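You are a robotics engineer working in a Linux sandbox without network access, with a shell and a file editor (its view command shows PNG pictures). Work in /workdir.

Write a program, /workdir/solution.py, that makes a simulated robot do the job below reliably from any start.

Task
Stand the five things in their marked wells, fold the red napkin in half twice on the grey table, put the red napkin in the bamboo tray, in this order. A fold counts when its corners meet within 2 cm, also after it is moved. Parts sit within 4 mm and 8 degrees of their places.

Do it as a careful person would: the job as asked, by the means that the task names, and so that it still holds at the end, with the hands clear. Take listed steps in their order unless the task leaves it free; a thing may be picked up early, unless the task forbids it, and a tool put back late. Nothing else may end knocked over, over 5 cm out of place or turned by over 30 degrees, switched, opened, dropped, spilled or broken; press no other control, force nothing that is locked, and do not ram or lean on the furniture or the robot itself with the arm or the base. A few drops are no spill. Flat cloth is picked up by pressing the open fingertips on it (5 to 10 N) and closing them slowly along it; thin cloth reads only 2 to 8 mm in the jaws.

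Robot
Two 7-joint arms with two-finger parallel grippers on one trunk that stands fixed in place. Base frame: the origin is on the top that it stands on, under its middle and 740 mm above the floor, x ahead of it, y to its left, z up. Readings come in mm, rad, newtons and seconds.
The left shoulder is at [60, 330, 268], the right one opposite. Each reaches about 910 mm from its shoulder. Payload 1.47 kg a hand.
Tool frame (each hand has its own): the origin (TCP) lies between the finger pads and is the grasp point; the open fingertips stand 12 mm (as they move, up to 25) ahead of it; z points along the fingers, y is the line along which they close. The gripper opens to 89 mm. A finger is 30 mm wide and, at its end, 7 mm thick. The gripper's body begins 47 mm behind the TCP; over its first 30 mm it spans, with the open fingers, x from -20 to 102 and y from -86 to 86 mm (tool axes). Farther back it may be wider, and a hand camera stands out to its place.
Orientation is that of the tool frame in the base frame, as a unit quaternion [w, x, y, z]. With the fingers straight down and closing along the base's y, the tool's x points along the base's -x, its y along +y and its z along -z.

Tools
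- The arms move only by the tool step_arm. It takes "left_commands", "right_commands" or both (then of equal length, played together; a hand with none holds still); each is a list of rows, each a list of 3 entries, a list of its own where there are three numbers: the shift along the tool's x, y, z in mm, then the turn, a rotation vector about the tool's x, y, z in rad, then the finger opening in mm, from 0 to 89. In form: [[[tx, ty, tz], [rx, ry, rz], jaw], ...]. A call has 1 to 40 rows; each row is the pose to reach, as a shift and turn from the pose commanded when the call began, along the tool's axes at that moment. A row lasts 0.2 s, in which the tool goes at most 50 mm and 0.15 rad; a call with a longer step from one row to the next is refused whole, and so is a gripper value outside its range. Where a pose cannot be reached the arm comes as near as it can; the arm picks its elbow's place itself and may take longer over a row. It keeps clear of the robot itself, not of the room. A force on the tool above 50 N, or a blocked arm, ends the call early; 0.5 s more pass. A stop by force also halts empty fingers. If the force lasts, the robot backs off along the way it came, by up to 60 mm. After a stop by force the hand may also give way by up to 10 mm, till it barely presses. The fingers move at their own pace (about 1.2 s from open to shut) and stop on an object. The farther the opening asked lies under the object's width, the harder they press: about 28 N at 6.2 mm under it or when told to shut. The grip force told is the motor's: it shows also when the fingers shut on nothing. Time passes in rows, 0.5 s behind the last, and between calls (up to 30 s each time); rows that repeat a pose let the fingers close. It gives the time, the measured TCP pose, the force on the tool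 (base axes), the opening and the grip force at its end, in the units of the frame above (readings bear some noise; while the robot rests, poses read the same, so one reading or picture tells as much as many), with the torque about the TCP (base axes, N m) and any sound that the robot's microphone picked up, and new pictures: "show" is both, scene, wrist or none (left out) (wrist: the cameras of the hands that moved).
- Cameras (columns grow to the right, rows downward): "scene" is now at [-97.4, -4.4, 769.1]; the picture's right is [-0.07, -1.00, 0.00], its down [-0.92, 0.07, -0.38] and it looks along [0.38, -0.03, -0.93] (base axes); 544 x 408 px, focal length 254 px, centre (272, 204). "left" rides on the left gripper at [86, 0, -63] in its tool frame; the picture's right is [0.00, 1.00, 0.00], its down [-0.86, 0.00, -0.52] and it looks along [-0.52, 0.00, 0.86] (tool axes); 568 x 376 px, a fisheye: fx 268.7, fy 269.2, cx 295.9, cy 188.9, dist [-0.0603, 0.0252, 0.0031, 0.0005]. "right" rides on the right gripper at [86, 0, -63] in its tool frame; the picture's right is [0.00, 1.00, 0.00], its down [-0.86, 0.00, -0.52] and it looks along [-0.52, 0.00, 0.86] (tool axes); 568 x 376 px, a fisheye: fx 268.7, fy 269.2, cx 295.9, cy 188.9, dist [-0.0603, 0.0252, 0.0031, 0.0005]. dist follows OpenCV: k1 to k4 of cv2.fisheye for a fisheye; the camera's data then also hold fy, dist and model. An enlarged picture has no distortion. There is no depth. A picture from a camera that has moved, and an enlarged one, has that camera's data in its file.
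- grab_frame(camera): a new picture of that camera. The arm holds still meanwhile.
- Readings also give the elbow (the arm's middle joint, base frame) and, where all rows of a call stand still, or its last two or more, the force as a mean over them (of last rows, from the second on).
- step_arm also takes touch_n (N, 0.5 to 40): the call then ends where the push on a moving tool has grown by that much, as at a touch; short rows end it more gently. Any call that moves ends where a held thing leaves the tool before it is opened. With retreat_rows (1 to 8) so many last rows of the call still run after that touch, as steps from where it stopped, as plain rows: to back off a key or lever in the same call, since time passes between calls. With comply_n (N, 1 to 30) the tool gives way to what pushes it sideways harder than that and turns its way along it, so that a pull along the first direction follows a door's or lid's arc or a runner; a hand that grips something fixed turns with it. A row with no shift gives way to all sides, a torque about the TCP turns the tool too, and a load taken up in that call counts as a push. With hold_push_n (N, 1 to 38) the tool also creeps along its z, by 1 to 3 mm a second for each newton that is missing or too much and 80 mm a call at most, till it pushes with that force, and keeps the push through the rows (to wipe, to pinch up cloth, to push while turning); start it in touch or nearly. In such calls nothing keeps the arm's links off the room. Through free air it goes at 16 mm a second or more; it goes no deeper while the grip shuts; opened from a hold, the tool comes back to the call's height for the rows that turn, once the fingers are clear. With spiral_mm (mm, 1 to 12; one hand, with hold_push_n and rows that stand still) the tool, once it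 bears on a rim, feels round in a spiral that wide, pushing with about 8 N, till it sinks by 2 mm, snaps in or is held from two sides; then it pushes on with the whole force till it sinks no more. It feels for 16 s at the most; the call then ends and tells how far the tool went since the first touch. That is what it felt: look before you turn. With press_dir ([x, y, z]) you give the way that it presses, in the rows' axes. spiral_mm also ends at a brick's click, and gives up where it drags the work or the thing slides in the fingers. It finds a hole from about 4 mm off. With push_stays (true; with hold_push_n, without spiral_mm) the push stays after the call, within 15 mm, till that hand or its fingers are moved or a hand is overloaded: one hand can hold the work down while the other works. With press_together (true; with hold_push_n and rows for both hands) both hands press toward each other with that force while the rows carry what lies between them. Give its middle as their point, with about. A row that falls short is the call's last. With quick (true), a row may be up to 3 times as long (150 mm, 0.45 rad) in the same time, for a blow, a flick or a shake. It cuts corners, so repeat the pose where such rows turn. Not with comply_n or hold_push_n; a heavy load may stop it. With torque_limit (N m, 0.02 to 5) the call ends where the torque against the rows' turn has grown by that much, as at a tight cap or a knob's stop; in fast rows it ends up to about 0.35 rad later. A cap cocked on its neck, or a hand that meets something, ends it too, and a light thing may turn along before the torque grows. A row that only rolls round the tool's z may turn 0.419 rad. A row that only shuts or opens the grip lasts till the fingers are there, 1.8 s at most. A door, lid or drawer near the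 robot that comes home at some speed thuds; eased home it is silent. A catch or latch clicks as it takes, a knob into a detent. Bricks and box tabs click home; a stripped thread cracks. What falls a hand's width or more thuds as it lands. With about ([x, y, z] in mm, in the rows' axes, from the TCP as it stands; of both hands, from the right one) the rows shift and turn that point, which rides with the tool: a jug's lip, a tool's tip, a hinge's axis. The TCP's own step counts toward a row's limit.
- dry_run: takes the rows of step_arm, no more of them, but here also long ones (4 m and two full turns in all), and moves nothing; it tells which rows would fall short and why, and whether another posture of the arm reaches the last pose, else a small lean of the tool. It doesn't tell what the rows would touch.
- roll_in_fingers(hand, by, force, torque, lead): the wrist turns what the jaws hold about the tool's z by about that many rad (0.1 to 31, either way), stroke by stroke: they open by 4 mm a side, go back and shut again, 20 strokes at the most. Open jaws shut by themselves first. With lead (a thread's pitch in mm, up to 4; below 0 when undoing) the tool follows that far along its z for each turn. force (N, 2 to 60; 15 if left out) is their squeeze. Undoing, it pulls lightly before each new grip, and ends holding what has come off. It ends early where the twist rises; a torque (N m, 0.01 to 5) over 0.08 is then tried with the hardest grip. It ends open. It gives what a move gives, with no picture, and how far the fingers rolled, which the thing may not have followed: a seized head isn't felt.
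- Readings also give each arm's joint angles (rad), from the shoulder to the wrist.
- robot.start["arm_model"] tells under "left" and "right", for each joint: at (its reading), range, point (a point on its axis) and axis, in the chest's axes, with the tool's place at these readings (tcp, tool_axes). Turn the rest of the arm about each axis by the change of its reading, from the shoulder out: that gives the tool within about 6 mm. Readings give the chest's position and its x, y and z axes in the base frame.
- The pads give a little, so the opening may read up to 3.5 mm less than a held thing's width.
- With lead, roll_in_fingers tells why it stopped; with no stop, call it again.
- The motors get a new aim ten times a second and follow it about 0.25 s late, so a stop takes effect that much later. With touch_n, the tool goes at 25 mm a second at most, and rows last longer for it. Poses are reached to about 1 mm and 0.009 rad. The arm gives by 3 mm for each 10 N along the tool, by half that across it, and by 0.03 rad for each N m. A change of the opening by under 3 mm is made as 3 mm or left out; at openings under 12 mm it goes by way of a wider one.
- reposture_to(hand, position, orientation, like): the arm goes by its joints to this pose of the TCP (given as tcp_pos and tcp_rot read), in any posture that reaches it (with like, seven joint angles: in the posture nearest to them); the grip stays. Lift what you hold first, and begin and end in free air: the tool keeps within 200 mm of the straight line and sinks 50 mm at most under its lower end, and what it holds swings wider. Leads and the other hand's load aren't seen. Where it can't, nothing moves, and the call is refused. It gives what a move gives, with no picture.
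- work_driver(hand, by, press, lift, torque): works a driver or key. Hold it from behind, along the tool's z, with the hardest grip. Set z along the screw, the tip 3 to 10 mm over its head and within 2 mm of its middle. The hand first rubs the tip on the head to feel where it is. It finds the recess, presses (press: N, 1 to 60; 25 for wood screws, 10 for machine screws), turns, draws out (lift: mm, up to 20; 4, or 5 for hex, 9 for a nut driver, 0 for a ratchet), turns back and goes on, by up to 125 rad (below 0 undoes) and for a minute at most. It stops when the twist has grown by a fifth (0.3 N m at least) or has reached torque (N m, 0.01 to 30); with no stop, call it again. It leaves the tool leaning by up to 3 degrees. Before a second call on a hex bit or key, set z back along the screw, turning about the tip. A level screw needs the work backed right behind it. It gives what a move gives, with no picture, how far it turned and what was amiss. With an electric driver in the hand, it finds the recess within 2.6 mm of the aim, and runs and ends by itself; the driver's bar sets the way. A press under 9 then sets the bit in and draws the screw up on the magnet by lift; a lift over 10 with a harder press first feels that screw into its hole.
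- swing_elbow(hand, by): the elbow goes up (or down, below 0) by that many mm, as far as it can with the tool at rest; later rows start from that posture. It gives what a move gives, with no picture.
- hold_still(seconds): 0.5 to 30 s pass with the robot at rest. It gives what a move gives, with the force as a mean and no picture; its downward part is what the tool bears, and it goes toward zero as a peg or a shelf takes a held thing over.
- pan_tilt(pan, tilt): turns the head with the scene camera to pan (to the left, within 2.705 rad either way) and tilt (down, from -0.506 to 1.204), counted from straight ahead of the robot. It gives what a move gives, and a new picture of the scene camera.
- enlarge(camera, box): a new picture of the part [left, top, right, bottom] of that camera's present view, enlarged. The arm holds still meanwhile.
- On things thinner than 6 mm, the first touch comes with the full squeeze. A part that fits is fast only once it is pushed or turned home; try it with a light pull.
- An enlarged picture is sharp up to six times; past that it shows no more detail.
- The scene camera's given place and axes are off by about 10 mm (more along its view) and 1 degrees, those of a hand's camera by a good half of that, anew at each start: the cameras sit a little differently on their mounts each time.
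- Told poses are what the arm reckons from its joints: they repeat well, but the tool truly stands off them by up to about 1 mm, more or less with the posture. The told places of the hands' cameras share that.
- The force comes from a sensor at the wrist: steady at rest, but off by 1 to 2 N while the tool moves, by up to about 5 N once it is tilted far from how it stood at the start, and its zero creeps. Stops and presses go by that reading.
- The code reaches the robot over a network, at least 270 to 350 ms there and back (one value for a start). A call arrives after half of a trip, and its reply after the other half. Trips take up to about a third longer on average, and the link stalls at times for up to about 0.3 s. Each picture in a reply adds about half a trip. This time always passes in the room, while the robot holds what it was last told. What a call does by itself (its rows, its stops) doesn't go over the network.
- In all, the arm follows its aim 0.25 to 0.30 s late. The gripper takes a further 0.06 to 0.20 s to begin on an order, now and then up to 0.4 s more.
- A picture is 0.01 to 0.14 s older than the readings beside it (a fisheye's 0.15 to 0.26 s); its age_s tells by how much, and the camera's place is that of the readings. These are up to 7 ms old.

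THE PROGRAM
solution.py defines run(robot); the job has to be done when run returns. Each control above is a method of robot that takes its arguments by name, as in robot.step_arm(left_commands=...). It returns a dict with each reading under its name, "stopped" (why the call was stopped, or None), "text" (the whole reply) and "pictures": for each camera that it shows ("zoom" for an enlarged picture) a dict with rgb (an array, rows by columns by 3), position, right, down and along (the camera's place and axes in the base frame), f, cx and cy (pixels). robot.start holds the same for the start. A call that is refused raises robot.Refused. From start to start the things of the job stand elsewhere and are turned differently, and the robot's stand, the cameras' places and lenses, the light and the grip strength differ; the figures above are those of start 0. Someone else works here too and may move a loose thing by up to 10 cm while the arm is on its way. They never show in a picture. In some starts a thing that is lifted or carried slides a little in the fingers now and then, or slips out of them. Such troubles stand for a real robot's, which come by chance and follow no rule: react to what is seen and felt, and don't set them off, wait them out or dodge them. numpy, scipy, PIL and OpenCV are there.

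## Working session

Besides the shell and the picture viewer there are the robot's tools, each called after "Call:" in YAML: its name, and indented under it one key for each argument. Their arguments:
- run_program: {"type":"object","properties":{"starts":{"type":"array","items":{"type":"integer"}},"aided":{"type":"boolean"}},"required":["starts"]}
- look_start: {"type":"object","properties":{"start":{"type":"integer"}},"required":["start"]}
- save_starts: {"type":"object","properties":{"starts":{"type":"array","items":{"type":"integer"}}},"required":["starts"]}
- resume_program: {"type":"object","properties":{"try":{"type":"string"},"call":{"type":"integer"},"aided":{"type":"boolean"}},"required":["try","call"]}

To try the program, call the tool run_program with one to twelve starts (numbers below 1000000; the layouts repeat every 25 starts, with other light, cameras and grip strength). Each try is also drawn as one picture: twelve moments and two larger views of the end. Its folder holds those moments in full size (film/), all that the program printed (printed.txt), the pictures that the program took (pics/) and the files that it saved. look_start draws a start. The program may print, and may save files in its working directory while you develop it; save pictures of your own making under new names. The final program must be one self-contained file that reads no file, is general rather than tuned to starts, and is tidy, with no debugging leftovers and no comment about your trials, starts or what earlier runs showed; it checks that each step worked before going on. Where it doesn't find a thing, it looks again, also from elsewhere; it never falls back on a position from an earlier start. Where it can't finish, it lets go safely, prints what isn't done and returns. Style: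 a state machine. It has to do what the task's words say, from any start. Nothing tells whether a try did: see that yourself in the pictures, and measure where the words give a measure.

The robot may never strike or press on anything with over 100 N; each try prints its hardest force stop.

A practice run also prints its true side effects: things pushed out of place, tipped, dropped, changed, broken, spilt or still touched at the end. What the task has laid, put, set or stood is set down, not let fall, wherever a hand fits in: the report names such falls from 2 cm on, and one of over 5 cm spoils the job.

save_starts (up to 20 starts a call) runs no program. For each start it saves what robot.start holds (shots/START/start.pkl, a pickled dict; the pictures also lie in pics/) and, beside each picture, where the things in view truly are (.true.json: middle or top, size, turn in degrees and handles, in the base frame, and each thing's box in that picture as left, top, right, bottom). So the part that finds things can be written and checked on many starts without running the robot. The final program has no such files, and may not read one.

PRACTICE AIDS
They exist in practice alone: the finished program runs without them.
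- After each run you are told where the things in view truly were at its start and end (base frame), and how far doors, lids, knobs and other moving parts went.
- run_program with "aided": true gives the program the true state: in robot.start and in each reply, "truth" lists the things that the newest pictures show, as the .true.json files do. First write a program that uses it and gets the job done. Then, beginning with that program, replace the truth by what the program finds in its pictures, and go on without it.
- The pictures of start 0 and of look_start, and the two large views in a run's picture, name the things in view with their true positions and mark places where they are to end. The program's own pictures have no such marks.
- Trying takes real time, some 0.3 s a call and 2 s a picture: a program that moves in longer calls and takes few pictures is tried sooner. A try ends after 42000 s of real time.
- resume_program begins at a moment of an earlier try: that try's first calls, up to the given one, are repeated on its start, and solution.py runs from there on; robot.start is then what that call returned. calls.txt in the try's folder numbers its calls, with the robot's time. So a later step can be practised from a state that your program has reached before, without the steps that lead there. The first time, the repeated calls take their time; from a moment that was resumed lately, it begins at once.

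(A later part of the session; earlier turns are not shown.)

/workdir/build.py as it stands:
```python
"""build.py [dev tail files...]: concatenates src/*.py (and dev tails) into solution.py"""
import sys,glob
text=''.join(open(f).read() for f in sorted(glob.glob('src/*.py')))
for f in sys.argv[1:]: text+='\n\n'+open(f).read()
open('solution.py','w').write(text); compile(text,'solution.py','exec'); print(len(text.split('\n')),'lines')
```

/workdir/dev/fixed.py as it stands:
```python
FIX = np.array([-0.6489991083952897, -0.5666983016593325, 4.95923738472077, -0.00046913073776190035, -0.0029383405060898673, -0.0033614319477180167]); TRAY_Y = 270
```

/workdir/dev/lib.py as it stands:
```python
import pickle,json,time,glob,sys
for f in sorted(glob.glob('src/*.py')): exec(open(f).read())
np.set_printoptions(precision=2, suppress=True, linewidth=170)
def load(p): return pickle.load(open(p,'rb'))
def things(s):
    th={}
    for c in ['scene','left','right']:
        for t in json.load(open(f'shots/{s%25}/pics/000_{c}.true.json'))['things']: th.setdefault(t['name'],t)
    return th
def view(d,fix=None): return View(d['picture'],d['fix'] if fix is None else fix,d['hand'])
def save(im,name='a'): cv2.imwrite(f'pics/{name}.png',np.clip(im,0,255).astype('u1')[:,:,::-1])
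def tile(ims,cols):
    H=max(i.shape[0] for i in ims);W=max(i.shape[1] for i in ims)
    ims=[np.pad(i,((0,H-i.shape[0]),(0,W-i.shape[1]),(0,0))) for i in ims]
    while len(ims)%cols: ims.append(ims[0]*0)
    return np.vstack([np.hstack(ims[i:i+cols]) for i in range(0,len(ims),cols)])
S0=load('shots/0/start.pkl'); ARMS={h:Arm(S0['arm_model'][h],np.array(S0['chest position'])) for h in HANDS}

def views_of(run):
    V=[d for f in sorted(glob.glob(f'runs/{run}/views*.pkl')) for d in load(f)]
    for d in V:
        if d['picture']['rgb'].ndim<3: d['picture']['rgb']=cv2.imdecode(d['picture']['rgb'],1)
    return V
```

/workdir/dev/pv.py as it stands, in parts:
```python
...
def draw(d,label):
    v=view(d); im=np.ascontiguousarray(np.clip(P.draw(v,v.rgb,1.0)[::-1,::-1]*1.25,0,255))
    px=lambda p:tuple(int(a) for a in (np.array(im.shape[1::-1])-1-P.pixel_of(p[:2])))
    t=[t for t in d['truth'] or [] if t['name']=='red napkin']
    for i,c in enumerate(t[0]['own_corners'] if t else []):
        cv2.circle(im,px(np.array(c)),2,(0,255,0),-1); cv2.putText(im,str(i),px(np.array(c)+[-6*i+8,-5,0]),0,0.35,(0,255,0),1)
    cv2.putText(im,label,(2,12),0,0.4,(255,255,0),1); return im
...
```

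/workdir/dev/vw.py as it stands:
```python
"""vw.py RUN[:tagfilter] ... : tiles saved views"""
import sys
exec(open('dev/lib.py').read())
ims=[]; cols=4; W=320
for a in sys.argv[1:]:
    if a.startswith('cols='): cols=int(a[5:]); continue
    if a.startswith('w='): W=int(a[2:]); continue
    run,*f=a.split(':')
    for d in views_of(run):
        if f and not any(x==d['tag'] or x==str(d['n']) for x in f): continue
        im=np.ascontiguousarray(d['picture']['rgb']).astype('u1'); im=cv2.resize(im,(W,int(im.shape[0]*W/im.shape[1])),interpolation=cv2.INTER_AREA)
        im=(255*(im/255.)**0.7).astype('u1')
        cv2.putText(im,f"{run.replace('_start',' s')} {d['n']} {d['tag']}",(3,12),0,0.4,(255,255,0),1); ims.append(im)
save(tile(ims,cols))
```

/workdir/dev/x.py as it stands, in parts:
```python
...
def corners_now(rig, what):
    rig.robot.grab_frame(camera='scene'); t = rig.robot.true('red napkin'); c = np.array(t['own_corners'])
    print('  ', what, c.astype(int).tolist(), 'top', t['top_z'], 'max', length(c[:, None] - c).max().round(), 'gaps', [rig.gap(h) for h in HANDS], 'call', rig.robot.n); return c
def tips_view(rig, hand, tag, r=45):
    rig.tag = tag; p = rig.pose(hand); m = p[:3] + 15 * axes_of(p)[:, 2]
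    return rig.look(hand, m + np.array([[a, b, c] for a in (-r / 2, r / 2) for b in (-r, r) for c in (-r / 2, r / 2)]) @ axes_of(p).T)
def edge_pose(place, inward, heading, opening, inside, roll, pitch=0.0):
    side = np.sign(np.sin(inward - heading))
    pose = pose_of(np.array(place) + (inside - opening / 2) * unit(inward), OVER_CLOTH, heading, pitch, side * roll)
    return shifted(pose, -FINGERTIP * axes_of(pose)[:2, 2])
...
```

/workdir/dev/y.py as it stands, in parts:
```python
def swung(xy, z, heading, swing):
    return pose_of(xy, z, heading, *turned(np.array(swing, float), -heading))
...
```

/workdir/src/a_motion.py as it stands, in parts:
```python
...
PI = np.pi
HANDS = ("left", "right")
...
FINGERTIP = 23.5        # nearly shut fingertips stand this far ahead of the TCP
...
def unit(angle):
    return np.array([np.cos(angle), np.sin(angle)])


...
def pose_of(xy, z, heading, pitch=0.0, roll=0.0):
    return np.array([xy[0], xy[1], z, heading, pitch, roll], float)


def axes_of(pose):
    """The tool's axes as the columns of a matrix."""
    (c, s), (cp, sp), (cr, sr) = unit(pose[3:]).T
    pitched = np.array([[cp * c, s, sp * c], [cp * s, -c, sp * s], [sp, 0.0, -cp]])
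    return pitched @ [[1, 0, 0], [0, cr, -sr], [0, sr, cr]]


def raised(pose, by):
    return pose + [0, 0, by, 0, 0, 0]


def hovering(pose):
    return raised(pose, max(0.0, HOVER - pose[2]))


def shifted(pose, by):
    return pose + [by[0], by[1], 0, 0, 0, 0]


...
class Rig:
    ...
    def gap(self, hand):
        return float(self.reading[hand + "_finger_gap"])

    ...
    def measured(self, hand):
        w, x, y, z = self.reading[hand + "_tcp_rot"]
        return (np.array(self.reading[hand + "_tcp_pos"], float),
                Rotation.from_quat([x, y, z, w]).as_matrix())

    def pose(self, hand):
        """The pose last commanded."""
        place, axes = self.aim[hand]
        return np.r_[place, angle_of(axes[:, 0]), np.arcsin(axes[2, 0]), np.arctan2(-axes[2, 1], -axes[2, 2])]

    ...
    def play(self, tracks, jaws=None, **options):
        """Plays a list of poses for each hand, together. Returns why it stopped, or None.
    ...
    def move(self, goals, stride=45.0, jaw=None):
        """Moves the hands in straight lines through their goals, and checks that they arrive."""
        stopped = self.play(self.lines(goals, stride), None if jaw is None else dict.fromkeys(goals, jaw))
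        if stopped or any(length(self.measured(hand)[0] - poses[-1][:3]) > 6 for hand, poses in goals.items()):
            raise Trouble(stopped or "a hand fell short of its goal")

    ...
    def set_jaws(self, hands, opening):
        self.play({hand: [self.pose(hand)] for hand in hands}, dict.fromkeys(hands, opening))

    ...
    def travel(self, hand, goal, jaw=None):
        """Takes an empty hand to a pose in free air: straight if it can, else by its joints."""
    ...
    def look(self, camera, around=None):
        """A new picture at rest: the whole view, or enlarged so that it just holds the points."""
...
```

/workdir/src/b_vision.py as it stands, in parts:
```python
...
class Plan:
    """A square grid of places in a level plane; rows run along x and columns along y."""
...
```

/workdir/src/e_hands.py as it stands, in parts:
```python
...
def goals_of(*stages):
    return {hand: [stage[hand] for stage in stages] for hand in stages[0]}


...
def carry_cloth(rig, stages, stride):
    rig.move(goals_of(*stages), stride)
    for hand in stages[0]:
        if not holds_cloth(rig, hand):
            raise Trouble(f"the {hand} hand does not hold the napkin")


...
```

View /workdir/pics/a.png

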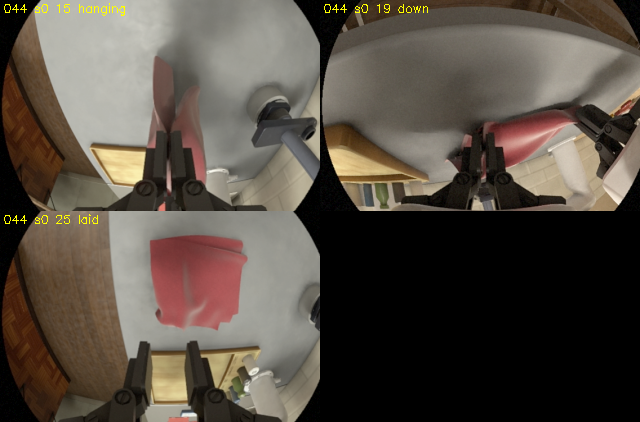

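```bash
cd /workdir; python3 - <<'EOF'
import glob,re,collections
C=collections.defaultdict(list)
for f in sorted(glob.glob('runs/0[2-4]*/calls.log')):
    L=open(f).read().split('\n')
    for i,l in enumerate(L):
        if "hold_push_n': 8" in l or "hold_push_n': 7" in l:
            nx=[m for m in L[i+1:i+5] if 'step_arm' in m][:1]
            for m in nx:
                for g,gf in re.findall(r'gap ([\d.]+) gf ([\d.]+)',m): C[float(g)].append(round(float(gf)))
for g in sorted(C): print(g,len(C[g]),sorted(C[g])[:40] if g>2.1 or g<1 else collections.Counter(C[g]))
EOF
grep -h ">" runs/04*/calls.log | sed 's/[0-9.]\+/N/g' | sort | uniq -c | sort -rn | head -20 | cut -c1-300
```

```text
0.0 17 [1, 1, 15, 19, 19, 22, 22, 22, 22, 22, 23, 23, 23, 23, 23, 23, 23]
0.5 1 [0]
0.7 2 [21, 23]
1.1 2 Counter({26: 1, 25: 1})
1.2 1 Counter({28: 1})
1.6 14 Counter({28: 10, 29: 2, 26: 1, 23: 1})
1.7 7 Counter({28: 5, 24: 1, 14: 1})
1.8 2 Counter({28: 2})
1.9 6 Counter({28: 6})
2.0 41 Counter({28: 21, 24: 10, 27: 2, 23: 2, 9: 1, 14: 1, 29: 1, 10: 1, 13: 1, 12: 1})
2.1 11 Counter({28: 9, 27: 1, 29: 1})
2.3 1 [24]
2.4 11 [4, 4, 4, 6, 6, 9, 17, 27, 28, 28, 28]
2.6 1 [24]
2.8 7 [6, 6, 12, 13, 28, 28, 28]
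2.9 1 [28]
3.1 2 [7, 22]
3.2 6 [3, 4, 5, 6, 28, 28]
3.5 1 [6]
3.6 5 [3, 3, 4, 5, 7]
4.0 5 [4, 5, 6, 28, 28]
4.3 1 [6]
4.4 4 [4, 6, 28, 28]
4.8 3 [2, 4, 5]
11.2 1 [20]
12.2 1 [27]
18.8 1 [1]
19.2 1 [0]
19.6 1 [1]
40.0 1 [0]
     77       > stopped in row N (right hand): the force on the tool changed by as much as was asked; the commanded pose now lies on the row's line, as far along as the tool got
     19       > stopped in row N (left hand): the force on the tool changed by as much as was asked; the commanded pose now lies on the row's line, as far along as the tool got
     10       > left hand would fall short: row N (row N: the arm would meet the robot's body; short by N mm and N rad; no clear posture reaches the last pose from here; it does with the tool turned by [-N, N, -N] rad about the base axes)
      6       > left hand would fall short: row N (row N: the arm would meet the robot's body; short by N mm and N rad; no clear posture reaches the last pose from here; it does with the tool turned by [N, N, -N] rad about the base axes)
      5       > stopped in row N (left hand): the held thing left the tool; the commanded pose is now the measured one
      4       > stopped in row N (right hand): the held thing left the tool; the commanded pose is now the measured one
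      2       > right hand would fall short: row N, N, N, N, N, N (row N: joint N, N at its end (N is at the shoulder); short by N mm and N rad; another posture of the arm reaches the last pose)
      2       > left hand would fall short: row N, N (row N: the arm would meet the other arm; short by N mm and N rad; no clear posture reaches the last pose from here; it does with the tool turned by [-N, N, -N] rad about the base axes)
      2       > left hand would fall short: row N (row N: the arm would meet the robot's body; short by N mm and N rad; another posture of the arm reaches the last pose)
      1       > stopped (left hand): the held thing left the tool; the commanded pose is now the measured one
      1       > left hand would fall short: row N (row N: the arm would meet the robot's body; short by N mm and N rad; no clear posture reaches the last pose from here)
      1       > left hand would fall short: row N (row N: the arm would meet the other arm; short by N mm and N rad; another posture of the arm reaches the last pose)
      1       > left hand out of reach, approached as far as the arm can: row N (row N: the arm would meet the other arm; short by N mm and N rad)
```

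```bash
cd /workdir; for f in runs/041*/calls.log; do grep -B4 "held thing left" $f | grep -v "^ *>" | sed "s|^|$(basename $(dirname $f) | cut -c5-) |" | cut -c1-235; done; cat dev/sum.py | head -30
```

```text
start11 225 step_arm {'left_commands': 14} real 1963 t=454.1 |l [411.0, 23.6, 169.5] F[0.2, -1.1, -0.8] gap 32.0 gf 0.0 None
start11 226 dry_run {'left_commands': 13, 'right_commands': 13} real 1965
start11 227 step_arm {'left_commands': 5, 'right_commands': 5} real 1985 t=457.0 |l [410.7, 21.9, 32.9] F[0.3, -1.2, -0.6] gap 32.0 gf 0.1 |r [303.8, -119.2, 32.9] F[0.8, 0.7, -0.5] gap 32.0 gf 0.0 None
start11 228 step_arm {'left_commands': 14, 'right_commands': 14, 'hold_push_n': 8.0} real 2065 t=462.7 |l [413.3, 21.2, 26.1] F[-0.2, 0.7, 8.8] gap 0.0 gf 19.1 |r [304.8, -117.2, 27.3] F[-1.3, 0.8, 9.0] gap 0.0 gf 18.5 None
start11 229 step_arm {'left_commands': 1, 'right_commands': 1} real 2078 t=463.8 |l [410.9, 22.6, 35.0] F[0.3, -1.4, -0.6] gap 0.0 gf 18.8 |r [303.9, -118.1, 37.8] F[0.4, 0.6, -0.9] gap 0.0 gf 18.9 stopped in row 1 (left hand): the hel
start11 --
start11 361 step_arm {'left_commands': 1} real 4308 t=846.6 |l [178.1, -2.9, 169.8] F[-0.2, -0.7, -0.7] gap 32.3 gf 0.1 None
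start11 362 dry_run {'left_commands': 13, 'right_commands': 13} real 4309
start11 363 step_arm {'left_commands': 5, 'right_commands': 5} real 4315 t=848.7 |l [178.4, -3.2, 33.3] F[-0.3, -0.8, -0.4] gap 32.3 gf 0.0 |r [404.7, 30.6, 33.1] F[0.1, 0.8, -0.5] gap 32.3 gf 0.1 None
start11 364 step_arm {'left_commands': 14, 'right_commands': 14, 'hold_push_n': 8.0} real 4426 t=858.7 |l [179.0, -5.5, 27.0] F[0.1, -0.4, 8.0] gap 5.3 gf 2.7 |r [406.5, 33.2, 27.4] F[-0.5, 1.1, 8.7] gap 5.6 gf 3.9 None
start11 365 step_arm {'left_commands': 1, 'right_commands': 1} real 4439 t=859.9 |l [178.8, -3.1, 37.1] F[0.1, -1.0, -0.4] gap 0.0 gf 14.8 |r [404.6, 30.7, 35.5] F[0.1, 0.5, -0.5] gap 2.0 gf 12.7 stopped in row 1 (left hand): the held 
start13 151 step_arm {'left_commands': 1} real 874 t=273.7 |l [249.9, 27.9, 169.4] F[-0.6, 0.4, 0.3] gap 32.0 gf 0.1 None
start13 152 dry_run {'left_commands': 13, 'right_commands': 13} real 875
start13 153 step_arm {'left_commands': 5, 'right_commands': 5} real 883 t=275.9 |l [249.8, 28.0, 33.2] F[-0.2, 0.4, 0.3] gap 32.0 gf 0.0 |r [324.6, -139.6, 32.5] F[0.1, -0.1, 0.4] gap 32.4 gf 0.1 None
start13 154 step_arm {'left_commands': 14, 'right_commands': 14, 'hold_push_n': 8.0} real 974 t=285.5 |l [251.2, 26.2, 25.6] F[-1.6, 0.9, 10.3] gap 0.0 gf 22.9 |r [325.9, -137.9, 27.8] F[0.7, -0.1, 7.0] gap 7.2 gf 6.1 None
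start13 155 step_arm {'left_commands': 1, 'right_commands': 1} real 984 t=286.7 |l [249.5, 28.4, 35.8] F[-0.1, 0.3, 0.5] gap 0.0 gf 22.4 |r [324.2, -139.6, 38.4] F[0.4, -0.2, 0.3] gap 2.0 gf 11.7 stopped in row 1 (left hand): the held 
start13 --
start13 179 step_arm {'left_commands': 5, 'right_commands': 5} real 1368 t=349.7 |l [194.3, 91.1, 33.4] F[-0.2, 0.1, 0.8] gap 32.4 gf 0.0 |r [426.7, 83.4, 33.4] F[0.3, -0.1, 0.0] gap 32.4 gf 0.0 None
start13 180 step_arm {'left_commands': 14, 'right_commands': 14, 'hold_push_n': 8.0} real 1466 t=358.3 |l [195.6, 89.4, 26.1] F[0.3, -0.6, 3.4] gap 1.6 gf 28.1 |r [429.1, 85.2, 26.6] F[0.2, -0.7, 9.2] gap 1.6 gf 25.9 None
start13 181 step_arm {'left_commands': 1, 'right_commands': 1} real 1486 t=360.2 |l [194.6, 90.4, 36.6] F[-0.5, 0.3, 0.4] gap 1.6 gf 28.0 |r [427.0, 81.9, 34.2] F[0.2, -0.2, 0.0] gap 1.6 gf 25.9 None
start13 182 step_arm {'left_commands': 18, 'right_commands': 18} real 1540 t=365.4 |l [213.6, -272.3, 349.0] F[-0.2, 0.3, -0.1] gap 1.2 gf 27.8 |r [424.0, -271.4, 350.2] F[-0.2, -0.2, 0.0] gap 1.6 gf 25.6 None
start13 183 step_arm {'left_commands': 11, 'right_commands': 11, 'touch_n': 3} real 1577 t=368.2 |l [173.7, -272.7, 349.5] F[0.3, -0.3, -0.6] gap 0.0 gf 22.9 |r [462.4, -271.0, 349.7] F[0.3, -0.1, 0.0] gap 1.6 gf 26.2 stopped in row 11
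start19 279 step_arm {'left_commands': 1} real 2130 t=528.7 |l [277.3, 43.3, 169.6] F[0.4, 0.0, -0.2] gap 32.4 gf 0.1 None
start19 280 dry_run {'left_commands': 13, 'right_commands': 13} real 2131
start19 281 step_arm {'left_commands': 5, 'right_commands': 5} real 2138 t=530.9 |l [276.3, 43.7, 32.3] F[0.2, -0.1, 0.1] gap 32.4 gf 0.0 |r [402.5, -91.0, 32.6] F[-0.1, -0.2, 0.6] gap 31.9 gf 0.0 None
start19 282 step_arm {'left_commands': 14, 'right_commands': 14, 'hold_push_n': 8.0} real 2275 t=540.7 |l [278.5, 42.5, 27.7] F[0.5, 0.2, 8.0] gap 4.8 gf 4.6 |r [405.0, -89.6, 27.7] F[1.0, -1.1, 7.8] gap 1.2 gf 1.2 None
start19 283 step_arm {'left_commands': 1, 'right_commands': 1} real 2290 t=541.9 |l [277.0, 44.0, 37.1] F[0.5, 0.1, -0.4] gap 1.7 gf 28.3 |r [402.6, -91.0, 37.0] F[0.0, -0.4, 0.1] gap 0.5 gf 0.0 stopped in row 1 (right hand): the held 
start19 --
start19 387 step_arm {'right_commands': 16, 'hold_push_n': 8.0} real 4038 t=829.6 |r [474.1, -147.2, 26.4] F[-1.1, -0.3, 7.8] gap 1.9 gf 27.6 None
start19 388 step_arm {'right_commands': 1} real 4047 t=830.6 |r [472.3, -148.6, 36.6] F[-0.2, -0.2, 0.3] gap 1.9 gf 27.9 None
start19 389 step_arm {'left_commands': 16, 'right_commands': 16} real 4087 t=835.4 |l [234.1, -270.6, 350.8] F[0.9, -0.2, -0.9] gap 0.7 gf 27.8 |r [404.3, -270.2, 351.0] F[0.1, -0.2, 0.2] gap 1.9 gf 27.1 None
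start19 390 step_arm {'left_commands': 2} real 4097 t=836.7 |l [233.5, -270.6, 409.9] F[0.7, -0.1, -0.9] gap 0.7 gf 28.3 None
start19 391 reposture_to {'hand': 'left', 'position': [363.1992529372694, 640.1031522350845, 263.5432384875137]} real 4124 t=839.3 |l [500.1, 347.3, 278.5] F[-0.6, 9.3, 1.1] gap 0.0 gf 22.7 stopped (left hand): the held thing left the 
start3 109 hold_still {'seconds': 0.5} real 623 t=202.4  None
start3 110 grab_frame {'camera': 'right'} real 626
start3 111 step_arm {'right_commands': 5} real 632 t=205.7 |r [427.6, -148.7, 58.3] F[-1.7, 0.0, 0.3] gap 48.5 gf 0.0 None
start3 112 step_arm {'right_commands': 1} real 640 t=208.0 |r [427.6, -148.8, 58.2] F[-1.6, 0.2, 0.7] gap 29.2 gf 27.8 None
start3 113 step_arm {'right_commands': 16} real 645 t=209.9 |r [432.6, -91.9, 153.0] F[-1.4, -0.6, 0.7] gap 21.5 gf 0.0 stopped in row 6 (right hand): the held thing left the tool; the commanded pose is now the measured one
start4 239 step_arm {'left_commands': 1} real 2256 t=493.8 |l [236.8, -42.7, 170.1] F[0.1, -0.1, -0.1] gap 32.5 gf 0.0 None
start4 240 dry_run {'left_commands': 13, 'right_commands': 13} real 2257
start4 241 step_arm {'left_commands': 5, 'right_commands': 5} real 2264 t=496.0 |l [237.2, -43.3, 33.1] F[0.1, -0.1, -0.2] gap 32.5 gf 0.1 |r [404.5, -90.7, 33.0] F[0.0, -0.1, 0.3] gap 32.0 gf 0.1 None
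start4 242 step_arm {'left_commands': 14, 'right_commands': 14, 'hold_push_n': 8.0} real 2375 t=505.4 |l [238.1, -45.1, 26.1] F[-0.4, 0.7, 9.7] gap 1.6 gf 27.8 |r [406.2, -89.8, 25.9] F[-1.4, -0.4, 8.0] gap 0.0 gf 22.9 None
start4 243 step_arm {'left_commands': 1, 'right_commands': 1} real 2389 t=506.6 |l [236.9, -42.7, 35.3] F[0.2, -0.1, -0.1] gap 1.6 gf 28.0 |r [404.5, -91.0, 35.6] F[-0.1, -0.1, 0.2] gap 0.0 gf 22.0 stopped in row 1 (right hand): the he
start4 --
start4 295 step_arm {'left_commands': 14, 'right_commands': 14, 'hold_push_n': 8.0} real 3466 t=636.3 |l [195.1, 55.7, 26.2] F[0.3, 0.1, 7.1] gap 1.6 gf 28.1 |r [430.3, 70.3, 26.6] F[-2.1, -0.1, 8.3] gap 0.0 gf 23.0 None
start4 296 step_arm {'left_commands': 1, 'right_commands': 1} real 3487 t=637.3 |l [193.6, 57.5, 36.8] F[0.3, 0.1, 0.0] gap 1.6 gf 28.2 |r [429.5, 67.5, 35.2] F[-0.2, -0.3, 0.2] gap 0.0 gf 22.5 None
start4 297 step_arm {'right_commands': 2} real 3509 t=638.6 |r [432.4, 68.9, 34.0] F[0.1, -0.2, 0.4] gap 40.0 gf 0.1 None
start4 298 step_arm {'right_commands': 16, 'hold_push_n': 8.0} real 3642 t=648.8 |r [432.8, 71.4, 26.2] F[-0.2, 0.1, 7.4] gap 0.0 gf 22.8 None
start4 299 step_arm {'right_commands': 1} real 3655 t=650.1 |r [431.3, 68.9, 35.0] F[0.0, -0.3, 0.2] gap 0.0 gf 22.7 stopped in row 1 (right hand): the held thing left the tool; the commanded pose is now the measured one
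start4 --
start4 321 step_arm {'left_commands': 1} real 3996 t=712.4 |l [201.2, 49.7, 170.7] F[0.5, 0.2, -0.2] gap 31.6 gf 0.0 None
start4 322 dry_run {'left_commands': 13, 'right_commands': 13} real 3997
start4 323 step_arm {'left_commands': 5, 'right_commands': 5} real 4002 t=714.7 |l [201.6, 50.0, 33.1] F[0.5, -0.2, 0.0] gap 31.6 gf 0.1 |r [325.7, -111.6, 32.9] F[-0.4, -0.2, 0.1] gap 31.6 gf 0.1 None
start4 324 step_arm {'left_commands': 14, 'right_commands': 14, 'hold_push_n': 8.0} real 4093 t=724.4 |l [202.1, 47.4, 26.1] F[0.4, 0.1, 5.5] gap 0.0 gf 23.1 |r [326.6, -110.3, 25.5] F[-1.2, -0.6, 8.3] gap 3.6 gf 3.5 None
start4 325 step_arm {'left_commands': 1, 'right_commands': 1} real 4106 t=725.5 |l [201.6, 50.2, 36.8] F[0.2, 0.0, 0.1] gap 0.0 gf 23.1 |r [325.5, -111.2, 36.2] F[0.0, 0.2, 0.2] gap 1.6 gf 22.6 stopped in row 1 (left hand): the held th
import sys,re,glob,os
# compact trace: sum.py RUN [cloth]
for d in sorted(glob.glob(f'runs/{sys.argv[1]}*'),key=lambda d:int(d.split('start')[1])):
    out=[]
    for l in open(d+'/log.txt'):
        l=l.rstrip()
        m=re.match(r'STATE (\w+) ([\d.]+) call (\d+)',l)
        if m:
            if m[1] in('spread','fold_once','fold_again','stow','lay_down','stand_up'): out.append(f'{m[1].upper()}@{m[3]}')
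            elif m[1]=='check_seat': out.append('+')
            last=m[3]
        elif l.startswith('Trouble'): out.append(f'[{l[9:60]}@{last}]')
        elif 'TRUE' in l: m=re.search(r'\]\] ([\d.]+) top [\d.]+ max ([\d.]+)',l); out.append(f'{m[1]}'+(f'/{m[2][:-2]}' if float(m[2])<60 else ''))
        elif l.startswith('   pinch '): out.append(''.join(f'{h[0]}{c}' if int(x)<45 else f'{h[0]}x' for h,c,x in re.findall(r"'(left|right)': .*?'corner', (\d), (\d+)",l)))
        elif l.startswith('   pinched') and re.search(r'[\[ ]0\.[04]',l): out.append('miss')
        elif l.startswith(('Not done','The job','Traceback','LOST')): out.append(l[:70])
    short=[]
    for o in out:
        key=re.sub(r'@\d+','',o)
        if short and o[0]=='[' and key==re.sub(r'@\d+|\*+','',short[-1]): short[-1]+='*'
        else: short.append(o)
    print(os.path.basename(d)+':',' '.join(short).replace('+ +','++').replace('+ +','++'))
```

```bash
cd /workdir; cat >> dev/y.py <<'EOF'
def edge_grips(rig, places, inward, opening=38, inside=28, roll=0.045, force=8, shut=0, go=True, last=2):
    heads = {'left': PI / 2, 'right': -PI / 2}
    poses = {h: edge_pose(places[h], inward, heads[h], opening, inside, roll) for h in HANDS}
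    if go:
        for h in HANDS[::-1]: rig.travel(h, hovering(poses[h]), opening)
    rig.move(goals_of({h: raised(p, 20) for h, p in poses.items()}, poses), 35, opening)
    openings = np.r_[[opening] * 7, np.linspace(opening, shut, int(opening / 5) + 1)[1:], [shut] * last]
    rig.play({h: [shifted(rig.pose(h), (opening - now) / 2 * unit(inward)) for now in openings] for h in HANDS}, dict.fromkeys(HANDS, openings), hold_push_n=force)
    print('   pressed', [(rig.gap(h), rig.reading[h + '_grip_force'], rig.reading[h + '_ft_torque']) for h in HANDS])
    rig.play({h: [raised(rig.pose(h), 14)] for h in HANDS}); rig.aim.update({h: rig.measured(h) for h in HANDS})
    print('   gripped', [(rig.gap(h), rig.reading[h + '_grip_force']) for h in HANDS])
def classic(rig, x0=151, x1=484, ys=(44, -89), inside=28, lean=0.6, top=115, short=28, low=36, brush=35, release=26, rise=6, **k):
    way = np.sign(x1 - x0); heads = {'left': PI / 2, 'right': -PI / 2}; Y = dict(zip(HANDS, ys))
    edge_grips(rig, {h: (x0, Y[h]) for h in HANDS}, 0.0 if way > 0 else PI, inside=inside, **k)
    rig.tag = 'gripped'; tips_view(rig, 'left', 'gripped', 60); tips_view(rig, 'right', 'gripped', 60); corners_now(rig, 'gripped')
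    a, b = x0 + way * inside, x1 - way * short
    def stage(x, z, l):
        out = {h: swung((x, Y[h]), z, heads[h], (-way * l, 0)) for h in HANDS}
        return {h: np.r_[p[:3] - FINGERTIP * axes_of(p)[:, 2], p[3:]] for h, p in out.items()}
    path = [stage(a + s * (b - a), z, l * lean) for s, z, l in ((0.1, 0.5 * top, 0), (0.28, 0.88 * top, 0.1), (0.5, top, 0.4), (0.72, 0.85 * top, 0.7), (0.9, 0.48 * top, 1), (1, low - FINGERTIP, 1))]
    carry_cloth(rig, path[:3], 25); rig.tag = 'top'; rig.look('left'); corners_now(rig, 'top')
    carry_cloth(rig, path[3:], 25); tips_view(rig, 'left', 'down', 60); corners_now(rig, 'down')
    rig.set_jaws(HANDS, release); tips_view(rig, 'left', 'open', 60); corners_now(rig, 'open')
    poses = {h: shifted(rig.pose(h), (way * brush, 0)) for h in HANDS}
    rig.move(goals_of({h: raised(p, rise) for h, p in poses.items()}, {h: pose_of(p, 120, p[3]) for h, p in poses.items()}), 35)
    rig.move({'left': [pose_of((400, 200), 220, PI / 2)], 'right': [pose_of(((x0 + 3 * x1) / 4, -20), 190, -PI / 2)]})
    rig.tag = 'laid'; rig.look('right'); corners_now(rig, 'LAID')
EOF
cat > dev/queue.txt <<'EOF'
classic(rig)
EOF
sed -i 's/ims=\[\]; cols=4; W=320/ims=[]; cols=4; W=320\nfor a in sys.argv[1:]:\n    if a.startswith("w="): W=int(a[2:])/' dev/vw.py
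python3 build.py dev/log.py dev/fixed.py dev/y.py dev/x.py
```

```text
1640 lines
```

Call:
resume_program:
  try: "041_start0"
  call: 180
  aided: true

```text
start 0: the program ran to its end; ended at 399 s after 13 calls; force stops 0; side effects: taste napkin is still touched; picture: runs/045_start0/film.png
truly, at the start (base frame, mm): salt shaker middle [89.0, -233.0, 32.0], turned -155.0 degrees; pepper shaker middle [356.0, -372.0, 32.0], turned -31.0 degrees; oil cruet middle [430.0, -299.0, 38.0], turned -31.0 degrees; toothpick case middle [225.0, -190.0, 36.0], turned 85.0 degrees; water cup middle [337.0, -213.0, 36.0], turned -119.0 degrees; red napkin middle [321.0, -45.0, 18.0], its own corners [[302.0, -93.0, 1.0], [224.0, -34.0, 17.0], [289.0, 75.0, 1.0], [430.0, -140.0, 3.0]], 32% lying open; grey table top [153.0, -15.0, 0.0], turned -90.0 degrees; taste tray top [341.0, 270.0, 5.0], turned 90.0 degrees; hand grip middle [285.0, -560.0, 6.0], turned 90.0 degrees; bamboo tray middle [301.0, 270.0, 10.0], turned 90.0 degrees; seed catcher middle [285.0, -655.0, 10.0], turned 90.0 degrees; cap nut middle [195.0, -555.0, 9.0], turned -90.0 degrees
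truly, at the end (base frame, mm): salt shaker middle [188.0, 169.0, 37.0], turned 92.0 degrees; pepper shaker middle [188.0, 215.0, 37.0], turned 9.0 degrees; oil cruet middle [188.0, 264.0, 43.0], turned -28.0 degrees; toothpick case middle [187.0, 308.0, 41.0], turned 60.0 degrees; water cup middle [188.0, 359.0, 41.0], turned -111.0 degrees; red napkin middle [339.0, -12.0, 18.0], its own corners [[486.0, 59.0, 1.0], [157.0, 59.0, 1.0], [320.0, 49.0, 129.0], [479.0, 59.0, 2.0]], 43% lying open; grey table top [153.0, -15.0, 0.0], turned -90.0 degrees; taste tray top [340.0, 270.0, 5.0], turned 90.0 degrees; bamboo tray middle [300.0, 270.0, 10.0], turned 90.0 degrees
truly, parts that move: red mailer left inner wall turns from 90 (shut) to 0 (open) degrees: 0 at the start, 0 to 0 on the way, 0 at the end; red mailer left wall top turns from 90 (shut) to 0 (open) degrees: 0 at the start, 0 to 0 on the way, 0 at the end; red mailer left outer wall turns from 90 (shut) to 0 (open) degrees: -0 at the start, -0 to -0 on the way, -0 at the end; red mailer left front ear turns from 90 (shut) to 0 (open) degrees: -0 at the start, -0 to -0 on the way, -0 at the end; red mailer left back ear turns from 90 (shut) to 0 (open) degrees: 0 at the start, 0 to 0 on the way, 0 at the end; red mailer front wall turns from 90 (shut) to 0 (open) degrees: 0 at the start, 0 to 0 on the way, 0 at the end
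```

```bash
cd /workdir; cat runs/045_start0/log.txt | cut -c1-250; python3 dev/vw.py 045_start0 w=420 cols=3
```

```text
CODE classic(rig)
   pressed [(1.6, 27.9, [0.08, 0.08, 0.02]), (2.0, 4.0, [0.07, 0.0, 0.01])]
   gripped [(1.6, 28.0), (0.4, 0.2)]
   gripped [[486, 59, 1], [159, 61, 1], [179, 50, 27], [479, 59, 2]] top 28.0 max 327.0 gaps [1.6, 0.4] call 12
Traceback (most recent call last):
  File "solution.py", line 1548, in run
    try: main(Logged(robot))
         ~~~~^^^^^^^^^^^^^^^
  File "solution.py", line 1638, in main
    exec(lines[0], dict(globals(), rig=rig))
    ~~~~^^^^^^^^^^^^^^^^^^^^^^^^^^^^^^^^^^^^
  File "<string>", line 1, in <module>
  File "solution.py", line 1599, in classic
    carry_cloth(rig, path[:3], 25); rig.tag = 'top'; rig.look('left'); corners_now(rig, 'top')
    ~~~~~~~~~~~^^^^^^^^^^^^^^^^^^^
  File "solution.py", line 1116, in carry_cloth
    raise Trouble(f"the {hand} hand does not hold the napkin")
<run_path>.Trouble: the right hand does not hold the napkin
```

View /workdir/pics/a.png

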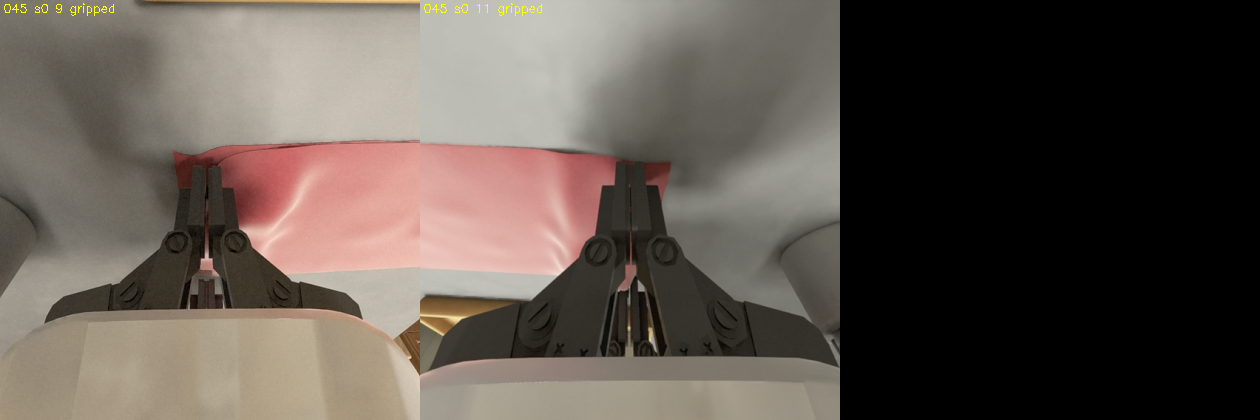

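```bash
cd /workdir; cat runs/045_start0/calls.log | cut -c1-220; ls runs/045_start0/pics runs/045_start0/film
```

```text
1 reposture_to {'hand': 'right', 'position': [158.6683948867697, -89.56363686146642, 169.95040071832102]} real 18 t=374.2 |r [158.4, -89.3, 170.3] F[0.1, 0.2, -0.1] gap 88.8 gf 0.0 None
2 step_arm {'right_commands': 1} real 22 t=376.0 |r [158.4, -89.2, 169.8] F[0.0, 0.2, -0.1] gap 38.0 gf 0.1 None
3 reposture_to {'hand': 'left', 'position': [158.91946990139834, 44.056117778354746, 170.0005001991392]} real 40 t=382.5 |l [159.5, 44.1, 169.8] F[0.8, -0.8, 0.2] gap 26.0 gf 0.2 None
4 step_arm {'left_commands': 1} real 44 t=384.1 |l [159.2, 44.0, 169.7] F[0.8, -0.9, 0.2] gap 38.0 gf 0.1 None
5 step_arm {'left_commands': 5, 'right_commands': 5} real 53 t=386.0 |l [158.8, 44.5, 32.7] F[0.5, -0.6, 0.0] gap 38.0 gf 0.0 |r [157.7, -89.3, 32.8] F[0.0, -0.2, 0.1] gap 38.0 gf 0.1 None
6 step_arm {'left_commands': 16, 'right_commands': 16, 'hold_push_n': 8} real 108 t=390.1 |l [178.8, 41.8, 26.3] F[-0.3, -2.2, 4.9] gap 1.6 gf 27.9 |r [178.4, -86.5, 26.2] F[-1.8, 0.1, 8.9] gap 2.0 gf 4.0 None
7 step_arm {'left_commands': 1, 'right_commands': 1} real 124 t=391.2 |l [178.7, 44.3, 36.8] F[0.6, -0.7, -0.4] gap 1.6 gf 28.0 |r [177.5, -89.2, 36.9] F[0.2, 0.2, -0.1] gap 0.4 gf 0.2 stopped in row 1 (right hand): the 
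      > stopped in row 1 (right hand): the held thing left the tool; the commanded pose is now the measured one
8 hold_still {'seconds': 0.5} real 136 t=392.6  None
9 enlarge {'camera': 'left', 'box': [113, 172, 477, 344]} real 141
10 hold_still {'seconds': 0.5} real 155 t=394.4  None
11 enlarge {'camera': 'right', 'box': [107, 172, 488, 349]} real 160
12 grab_frame {'camera': 'scene'} real 165
13 step_arm {'left_commands': 9, 'right_commands': 9} real 200 t=398.9 |l [322.1, 44.0, 137.9] F[0.4, -0.5, 0.1] gap 1.6 gf 28.4 |r [323.6, -88.8, 137.5] F[-0.1, 0.2, -0.2] gap 0.4 gf 0.1 None
runs/045_start0/film:
00_366s.png
01_366s.png
02_386s.png
03_386s.png
04_386s.png
05_386s.png
06_395s.png
07_395s.png
08_395s.png
09_395s.png
10_399s.png
11_399s.png

runs/045_start0/pics:
219_right.json
219_right.png
229_zoom.json
229_zoom.png
231_zoom.json
231_zoom.png
232_scene.json
232_scene.png
```

```bash
cd /workdir; python3 - <<'EOF'
exec(open('dev/lib.py').read())
V=views_of('043_start0'); ims=[]
for d in V:
    print(d['n'],d['picture']['rgb'].shape,d['picture']['f'])
    if d['n'] in (12,27): 
        im=d['picture']['rgb']; h,w=im.shape[:2]; im=im[:int(h*0.6)]; im=cv2.resize(im,(640,int(im.shape[0]*640/w)),interpolation=cv2.INTER_CUBIC); ims.append(255*(im/255.)**0.7)
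V=views_of('041_start0')
for d in V:
    if d['n'] in (134,363,379,381,382,383,384,360,361) or d['tag']=='survey_napkin' and 128<d['n']<137:
        v=view(d); c=np.array([t for t in d['truth'] if t['name']=='red napkin'][0]['own_corners'])[:,:2].mean(0)
        p=Plan(c-(160,160),c+(160,160),0.5); im=p.draw(v,v.rgb,3)[::-1,::-1]; print(d['n'])
        if len(ims)<4: ims.append(255*(im/255.)**0.7)
save(tile(ims,2))
EOF
```

```text
6 (568, 568, 3) 483.4
9 (568, 568, 3) 481.4
12 (568, 568, 3) 483.6
16 (568, 568, 3) 285.0
24 (568, 568, 3) 477.1
27 (568, 568, 3) 480.0
30 (568, 568, 3) 478.7
34 (568, 568, 3) 287.7
42 (568, 568, 3) 472.8
45 (568, 568, 3) 471.8
48 (568, 568, 3) 477.7
52 (568, 568, 3) 285.4
132
135
361
384
```

View /workdir/pics/a.png

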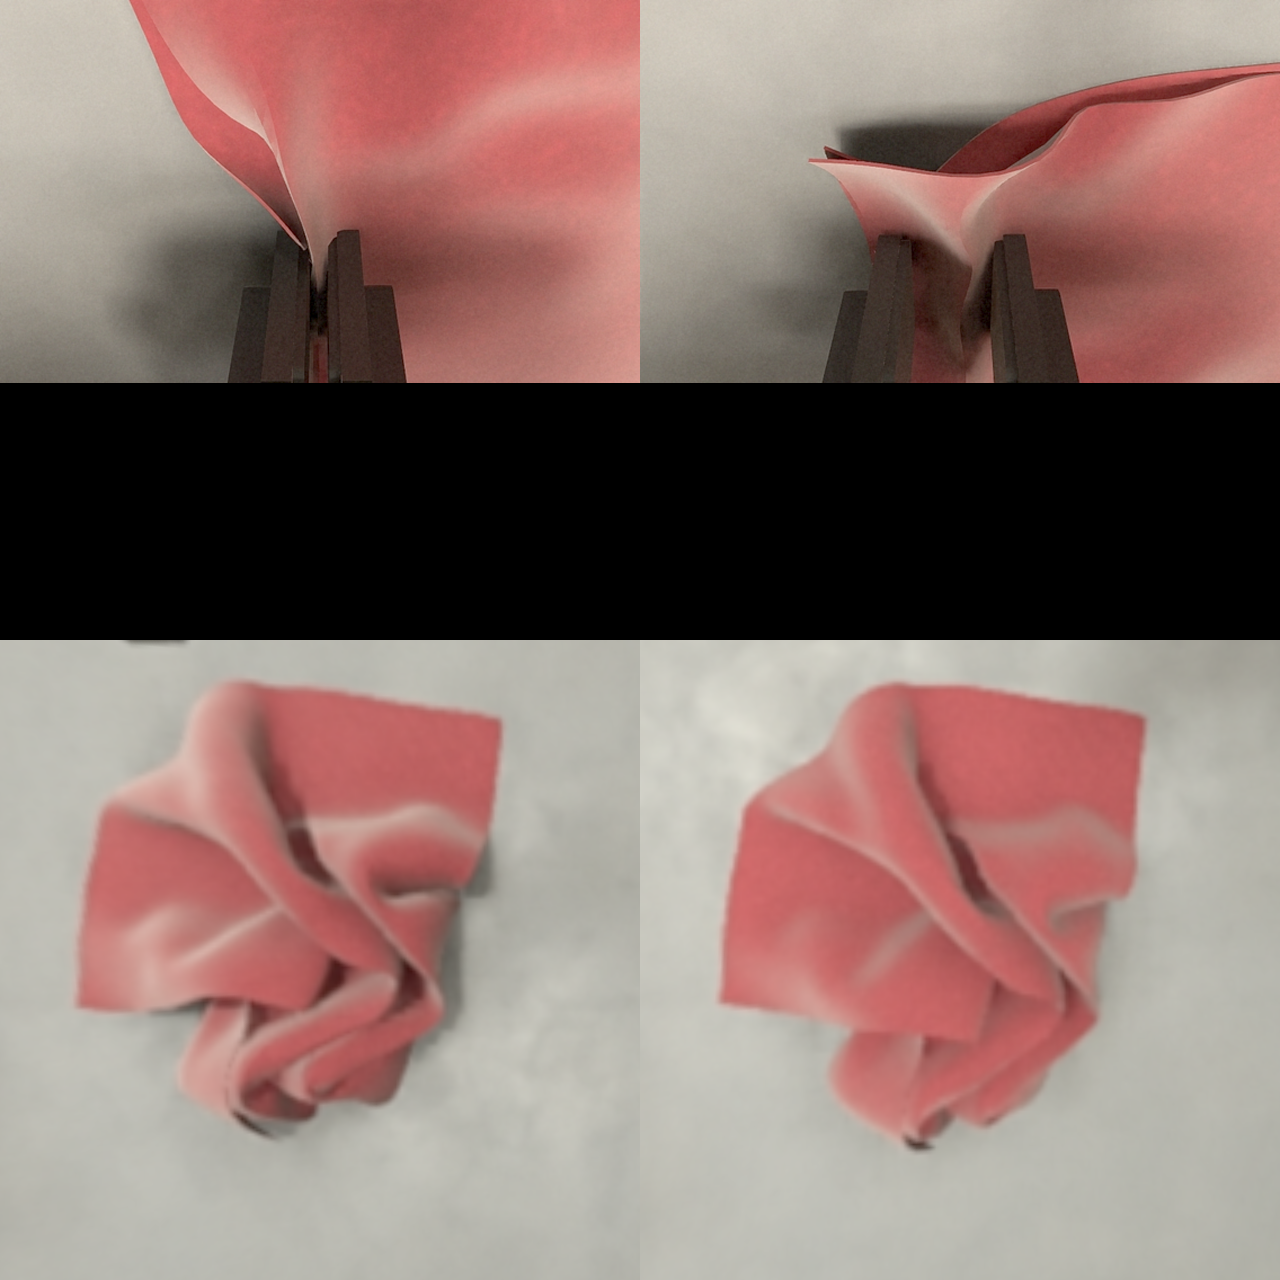

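```bash
cd /workdir; python3 - <<'EOF'
import glob,re,numpy as np
for f in sorted(glob.glob('runs/041*/log.txt')):
    L=open(f).read().split('\n')
    for i,l in enumerate(L):
        if l.startswith('STATE fold_once'):
            before=[m for m in L[:i] if 'TRUE' in m][-1]; sq=[m for m in L[:i] if 'square' in m][-1]
            after=[m for m in L[i:] if 'TRUE' in m][:1]; sq2=[m for m in L[i:] if 'square' in m][:1]
            print(f.split('/')[1],l[16:],'\n  ',before[8:75],sq[sq.index('sides'):],'\n  ',L[i+1][3:150],L[i+2][3:],'\n  ',after and after[0][8:75],sq2 and sq2[0][sq2[0].index('sides'):])
EOF
```

```text
041_start0 307.1 call 161 
   [[481, -223, 3], [151, -229, 1], [139, 93, 11], [463, 101, 1]] 0.95 sides [328. 319. 334. 327.] stray 4.9 
   pinch (36, (0, 0)) {'left': ([159.0, -64.0], 0.0, 'corner', 2, 158), 'right': ([461.0, -58.0], 0.0, 'corner', 3, 159)} pinched [2.0, 2.4] 
   [[487, 58, 1], [153, 59, 1], [149, 59, 9], [480, 59, 2]] 0.49 top 1 sides [337. 167. 334. 166.] stray 3.8
041_start0 806.8 call 343 
   [[470, 54, 2], [456, -143, 7], [200, -235, 6], [169, 84, 9]] 0.89 t sides [333. 343. 316. 287.] stray 36.8 
   pinch (36, (0, 0)) {'left': ([331.0, 87.0], -1.5, 'corner', 0, 142), 'right': ([363.0, -202.0], -1.5, 'corner', 1, 110)} pinched [2.0, 2.0] 
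   [[177, 54, 2], [467, 60, 1], [484, 56, 1], [154, 58, 1]] 0.5 top 22 sides [335. 166. 329. 166.] stray 10.7
041_start11 305.6 call 163 
   [[493, -244, 1], [162, -277, 1], [147, 56, 1], [451, 43, 1]] 0.89 t sides [310. 337. 309. 307.] stray 18.2 
   pinch (36, (0, 0)) {'left': ([311.0, 33.0], -1.5, 'corner', 3, 141), 'right': ([327.0, -257.0], -1.5, 'corner', 0, 166)} pinched [2.0, 2.0] 
   [[486, 17, 1], [479, 13, 1], [144, 9, 1], [155, 5, 5]] 0.49 top 27. sides [346. 159. 325. 167.] stray 9.2
041_start19 393.4 call 224 
   [[496, -175, 1], [178, -246, 1], [150, 87, 1], [442, 66, 1]] 0.85 t sides [300. 341. 305. 297.] stray 20.3 
   pinch (36, (0, 0)) {'left': ([316.0, 69.0], -1.5, 'corner', 3, 126), 'right': ([339.0, -219.0], -1.5, 'corner', 1, 163)} pinched [1.9, 1.9] 
   [[486, 59, 2], [481, 57, 1], [145, 57, 2], [179, 44, 2]] 0.5 top 17 sides [165. 326. 167. 341.] stray 6.2
041_start4 360.1 call 185 
   [[504, -117, 1], [220, -238, 1], [164, 90, 1], [471, 51, 1]] 0.83 t sides [320. 350. 285. 277.] stray 17.0 
   pinch (36, (0, 0)) {'left': ([328.0, 90.0], -1.4, 'corner', 3, 149), 'right': ([379.0, -193.0], -1.4, 'corner', 0, 146)} pinched [2.0, 2.0] 
   [[487, 59, 1], [478, 25, 1], [147, 52, 11], [200, 42, 2]] 0.49 top  sides [161. 330. 167. 345.] stray 8.8
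041_start9 310.3 call 162 
   [[489, -231, 1], [161, -221, 1], [174, 109, 1], [500, 97, 9]] 0.96  sides [324. 332. 332. 334.] stray 12.3 
   pinch (36, (0, 0)) {'left': ([333.0, 80.0], -1.6, 'corner', 2, 162), 'right': ([325.0, -215.0], -1.6, 'corner', 1, 164)} pinched [2.1, 2.1] 
   [[479, 61, 1], [476, 56, 1], [141, 47, 2], [148, 61, 10]] 0.5 top 1 sides [339. 167. 334. 165.] stray 5.9
041_start9 707.0 call 307 
   [[133, 17, 1], [460, 55, 10], [466, -268, 4], [199, -193, 1]] 0.82  sides [334. 255. 325. 320.] stray 15.6 
   pinch (36, (0, 0)) {'left': ([164.0, -149.0], -3.0, 'corner', 3, 56), 'right': ([459.0, -111.0], 0.1, 'corner', 2, 157)} pinched [0.0, 2.1] 
   [[155, 57, 3], [486, 58, 11], [483, 58, 8], [155, 54, 1]] 0.49 top  sides [336. 166. 330. 163.] stray 6.9
```

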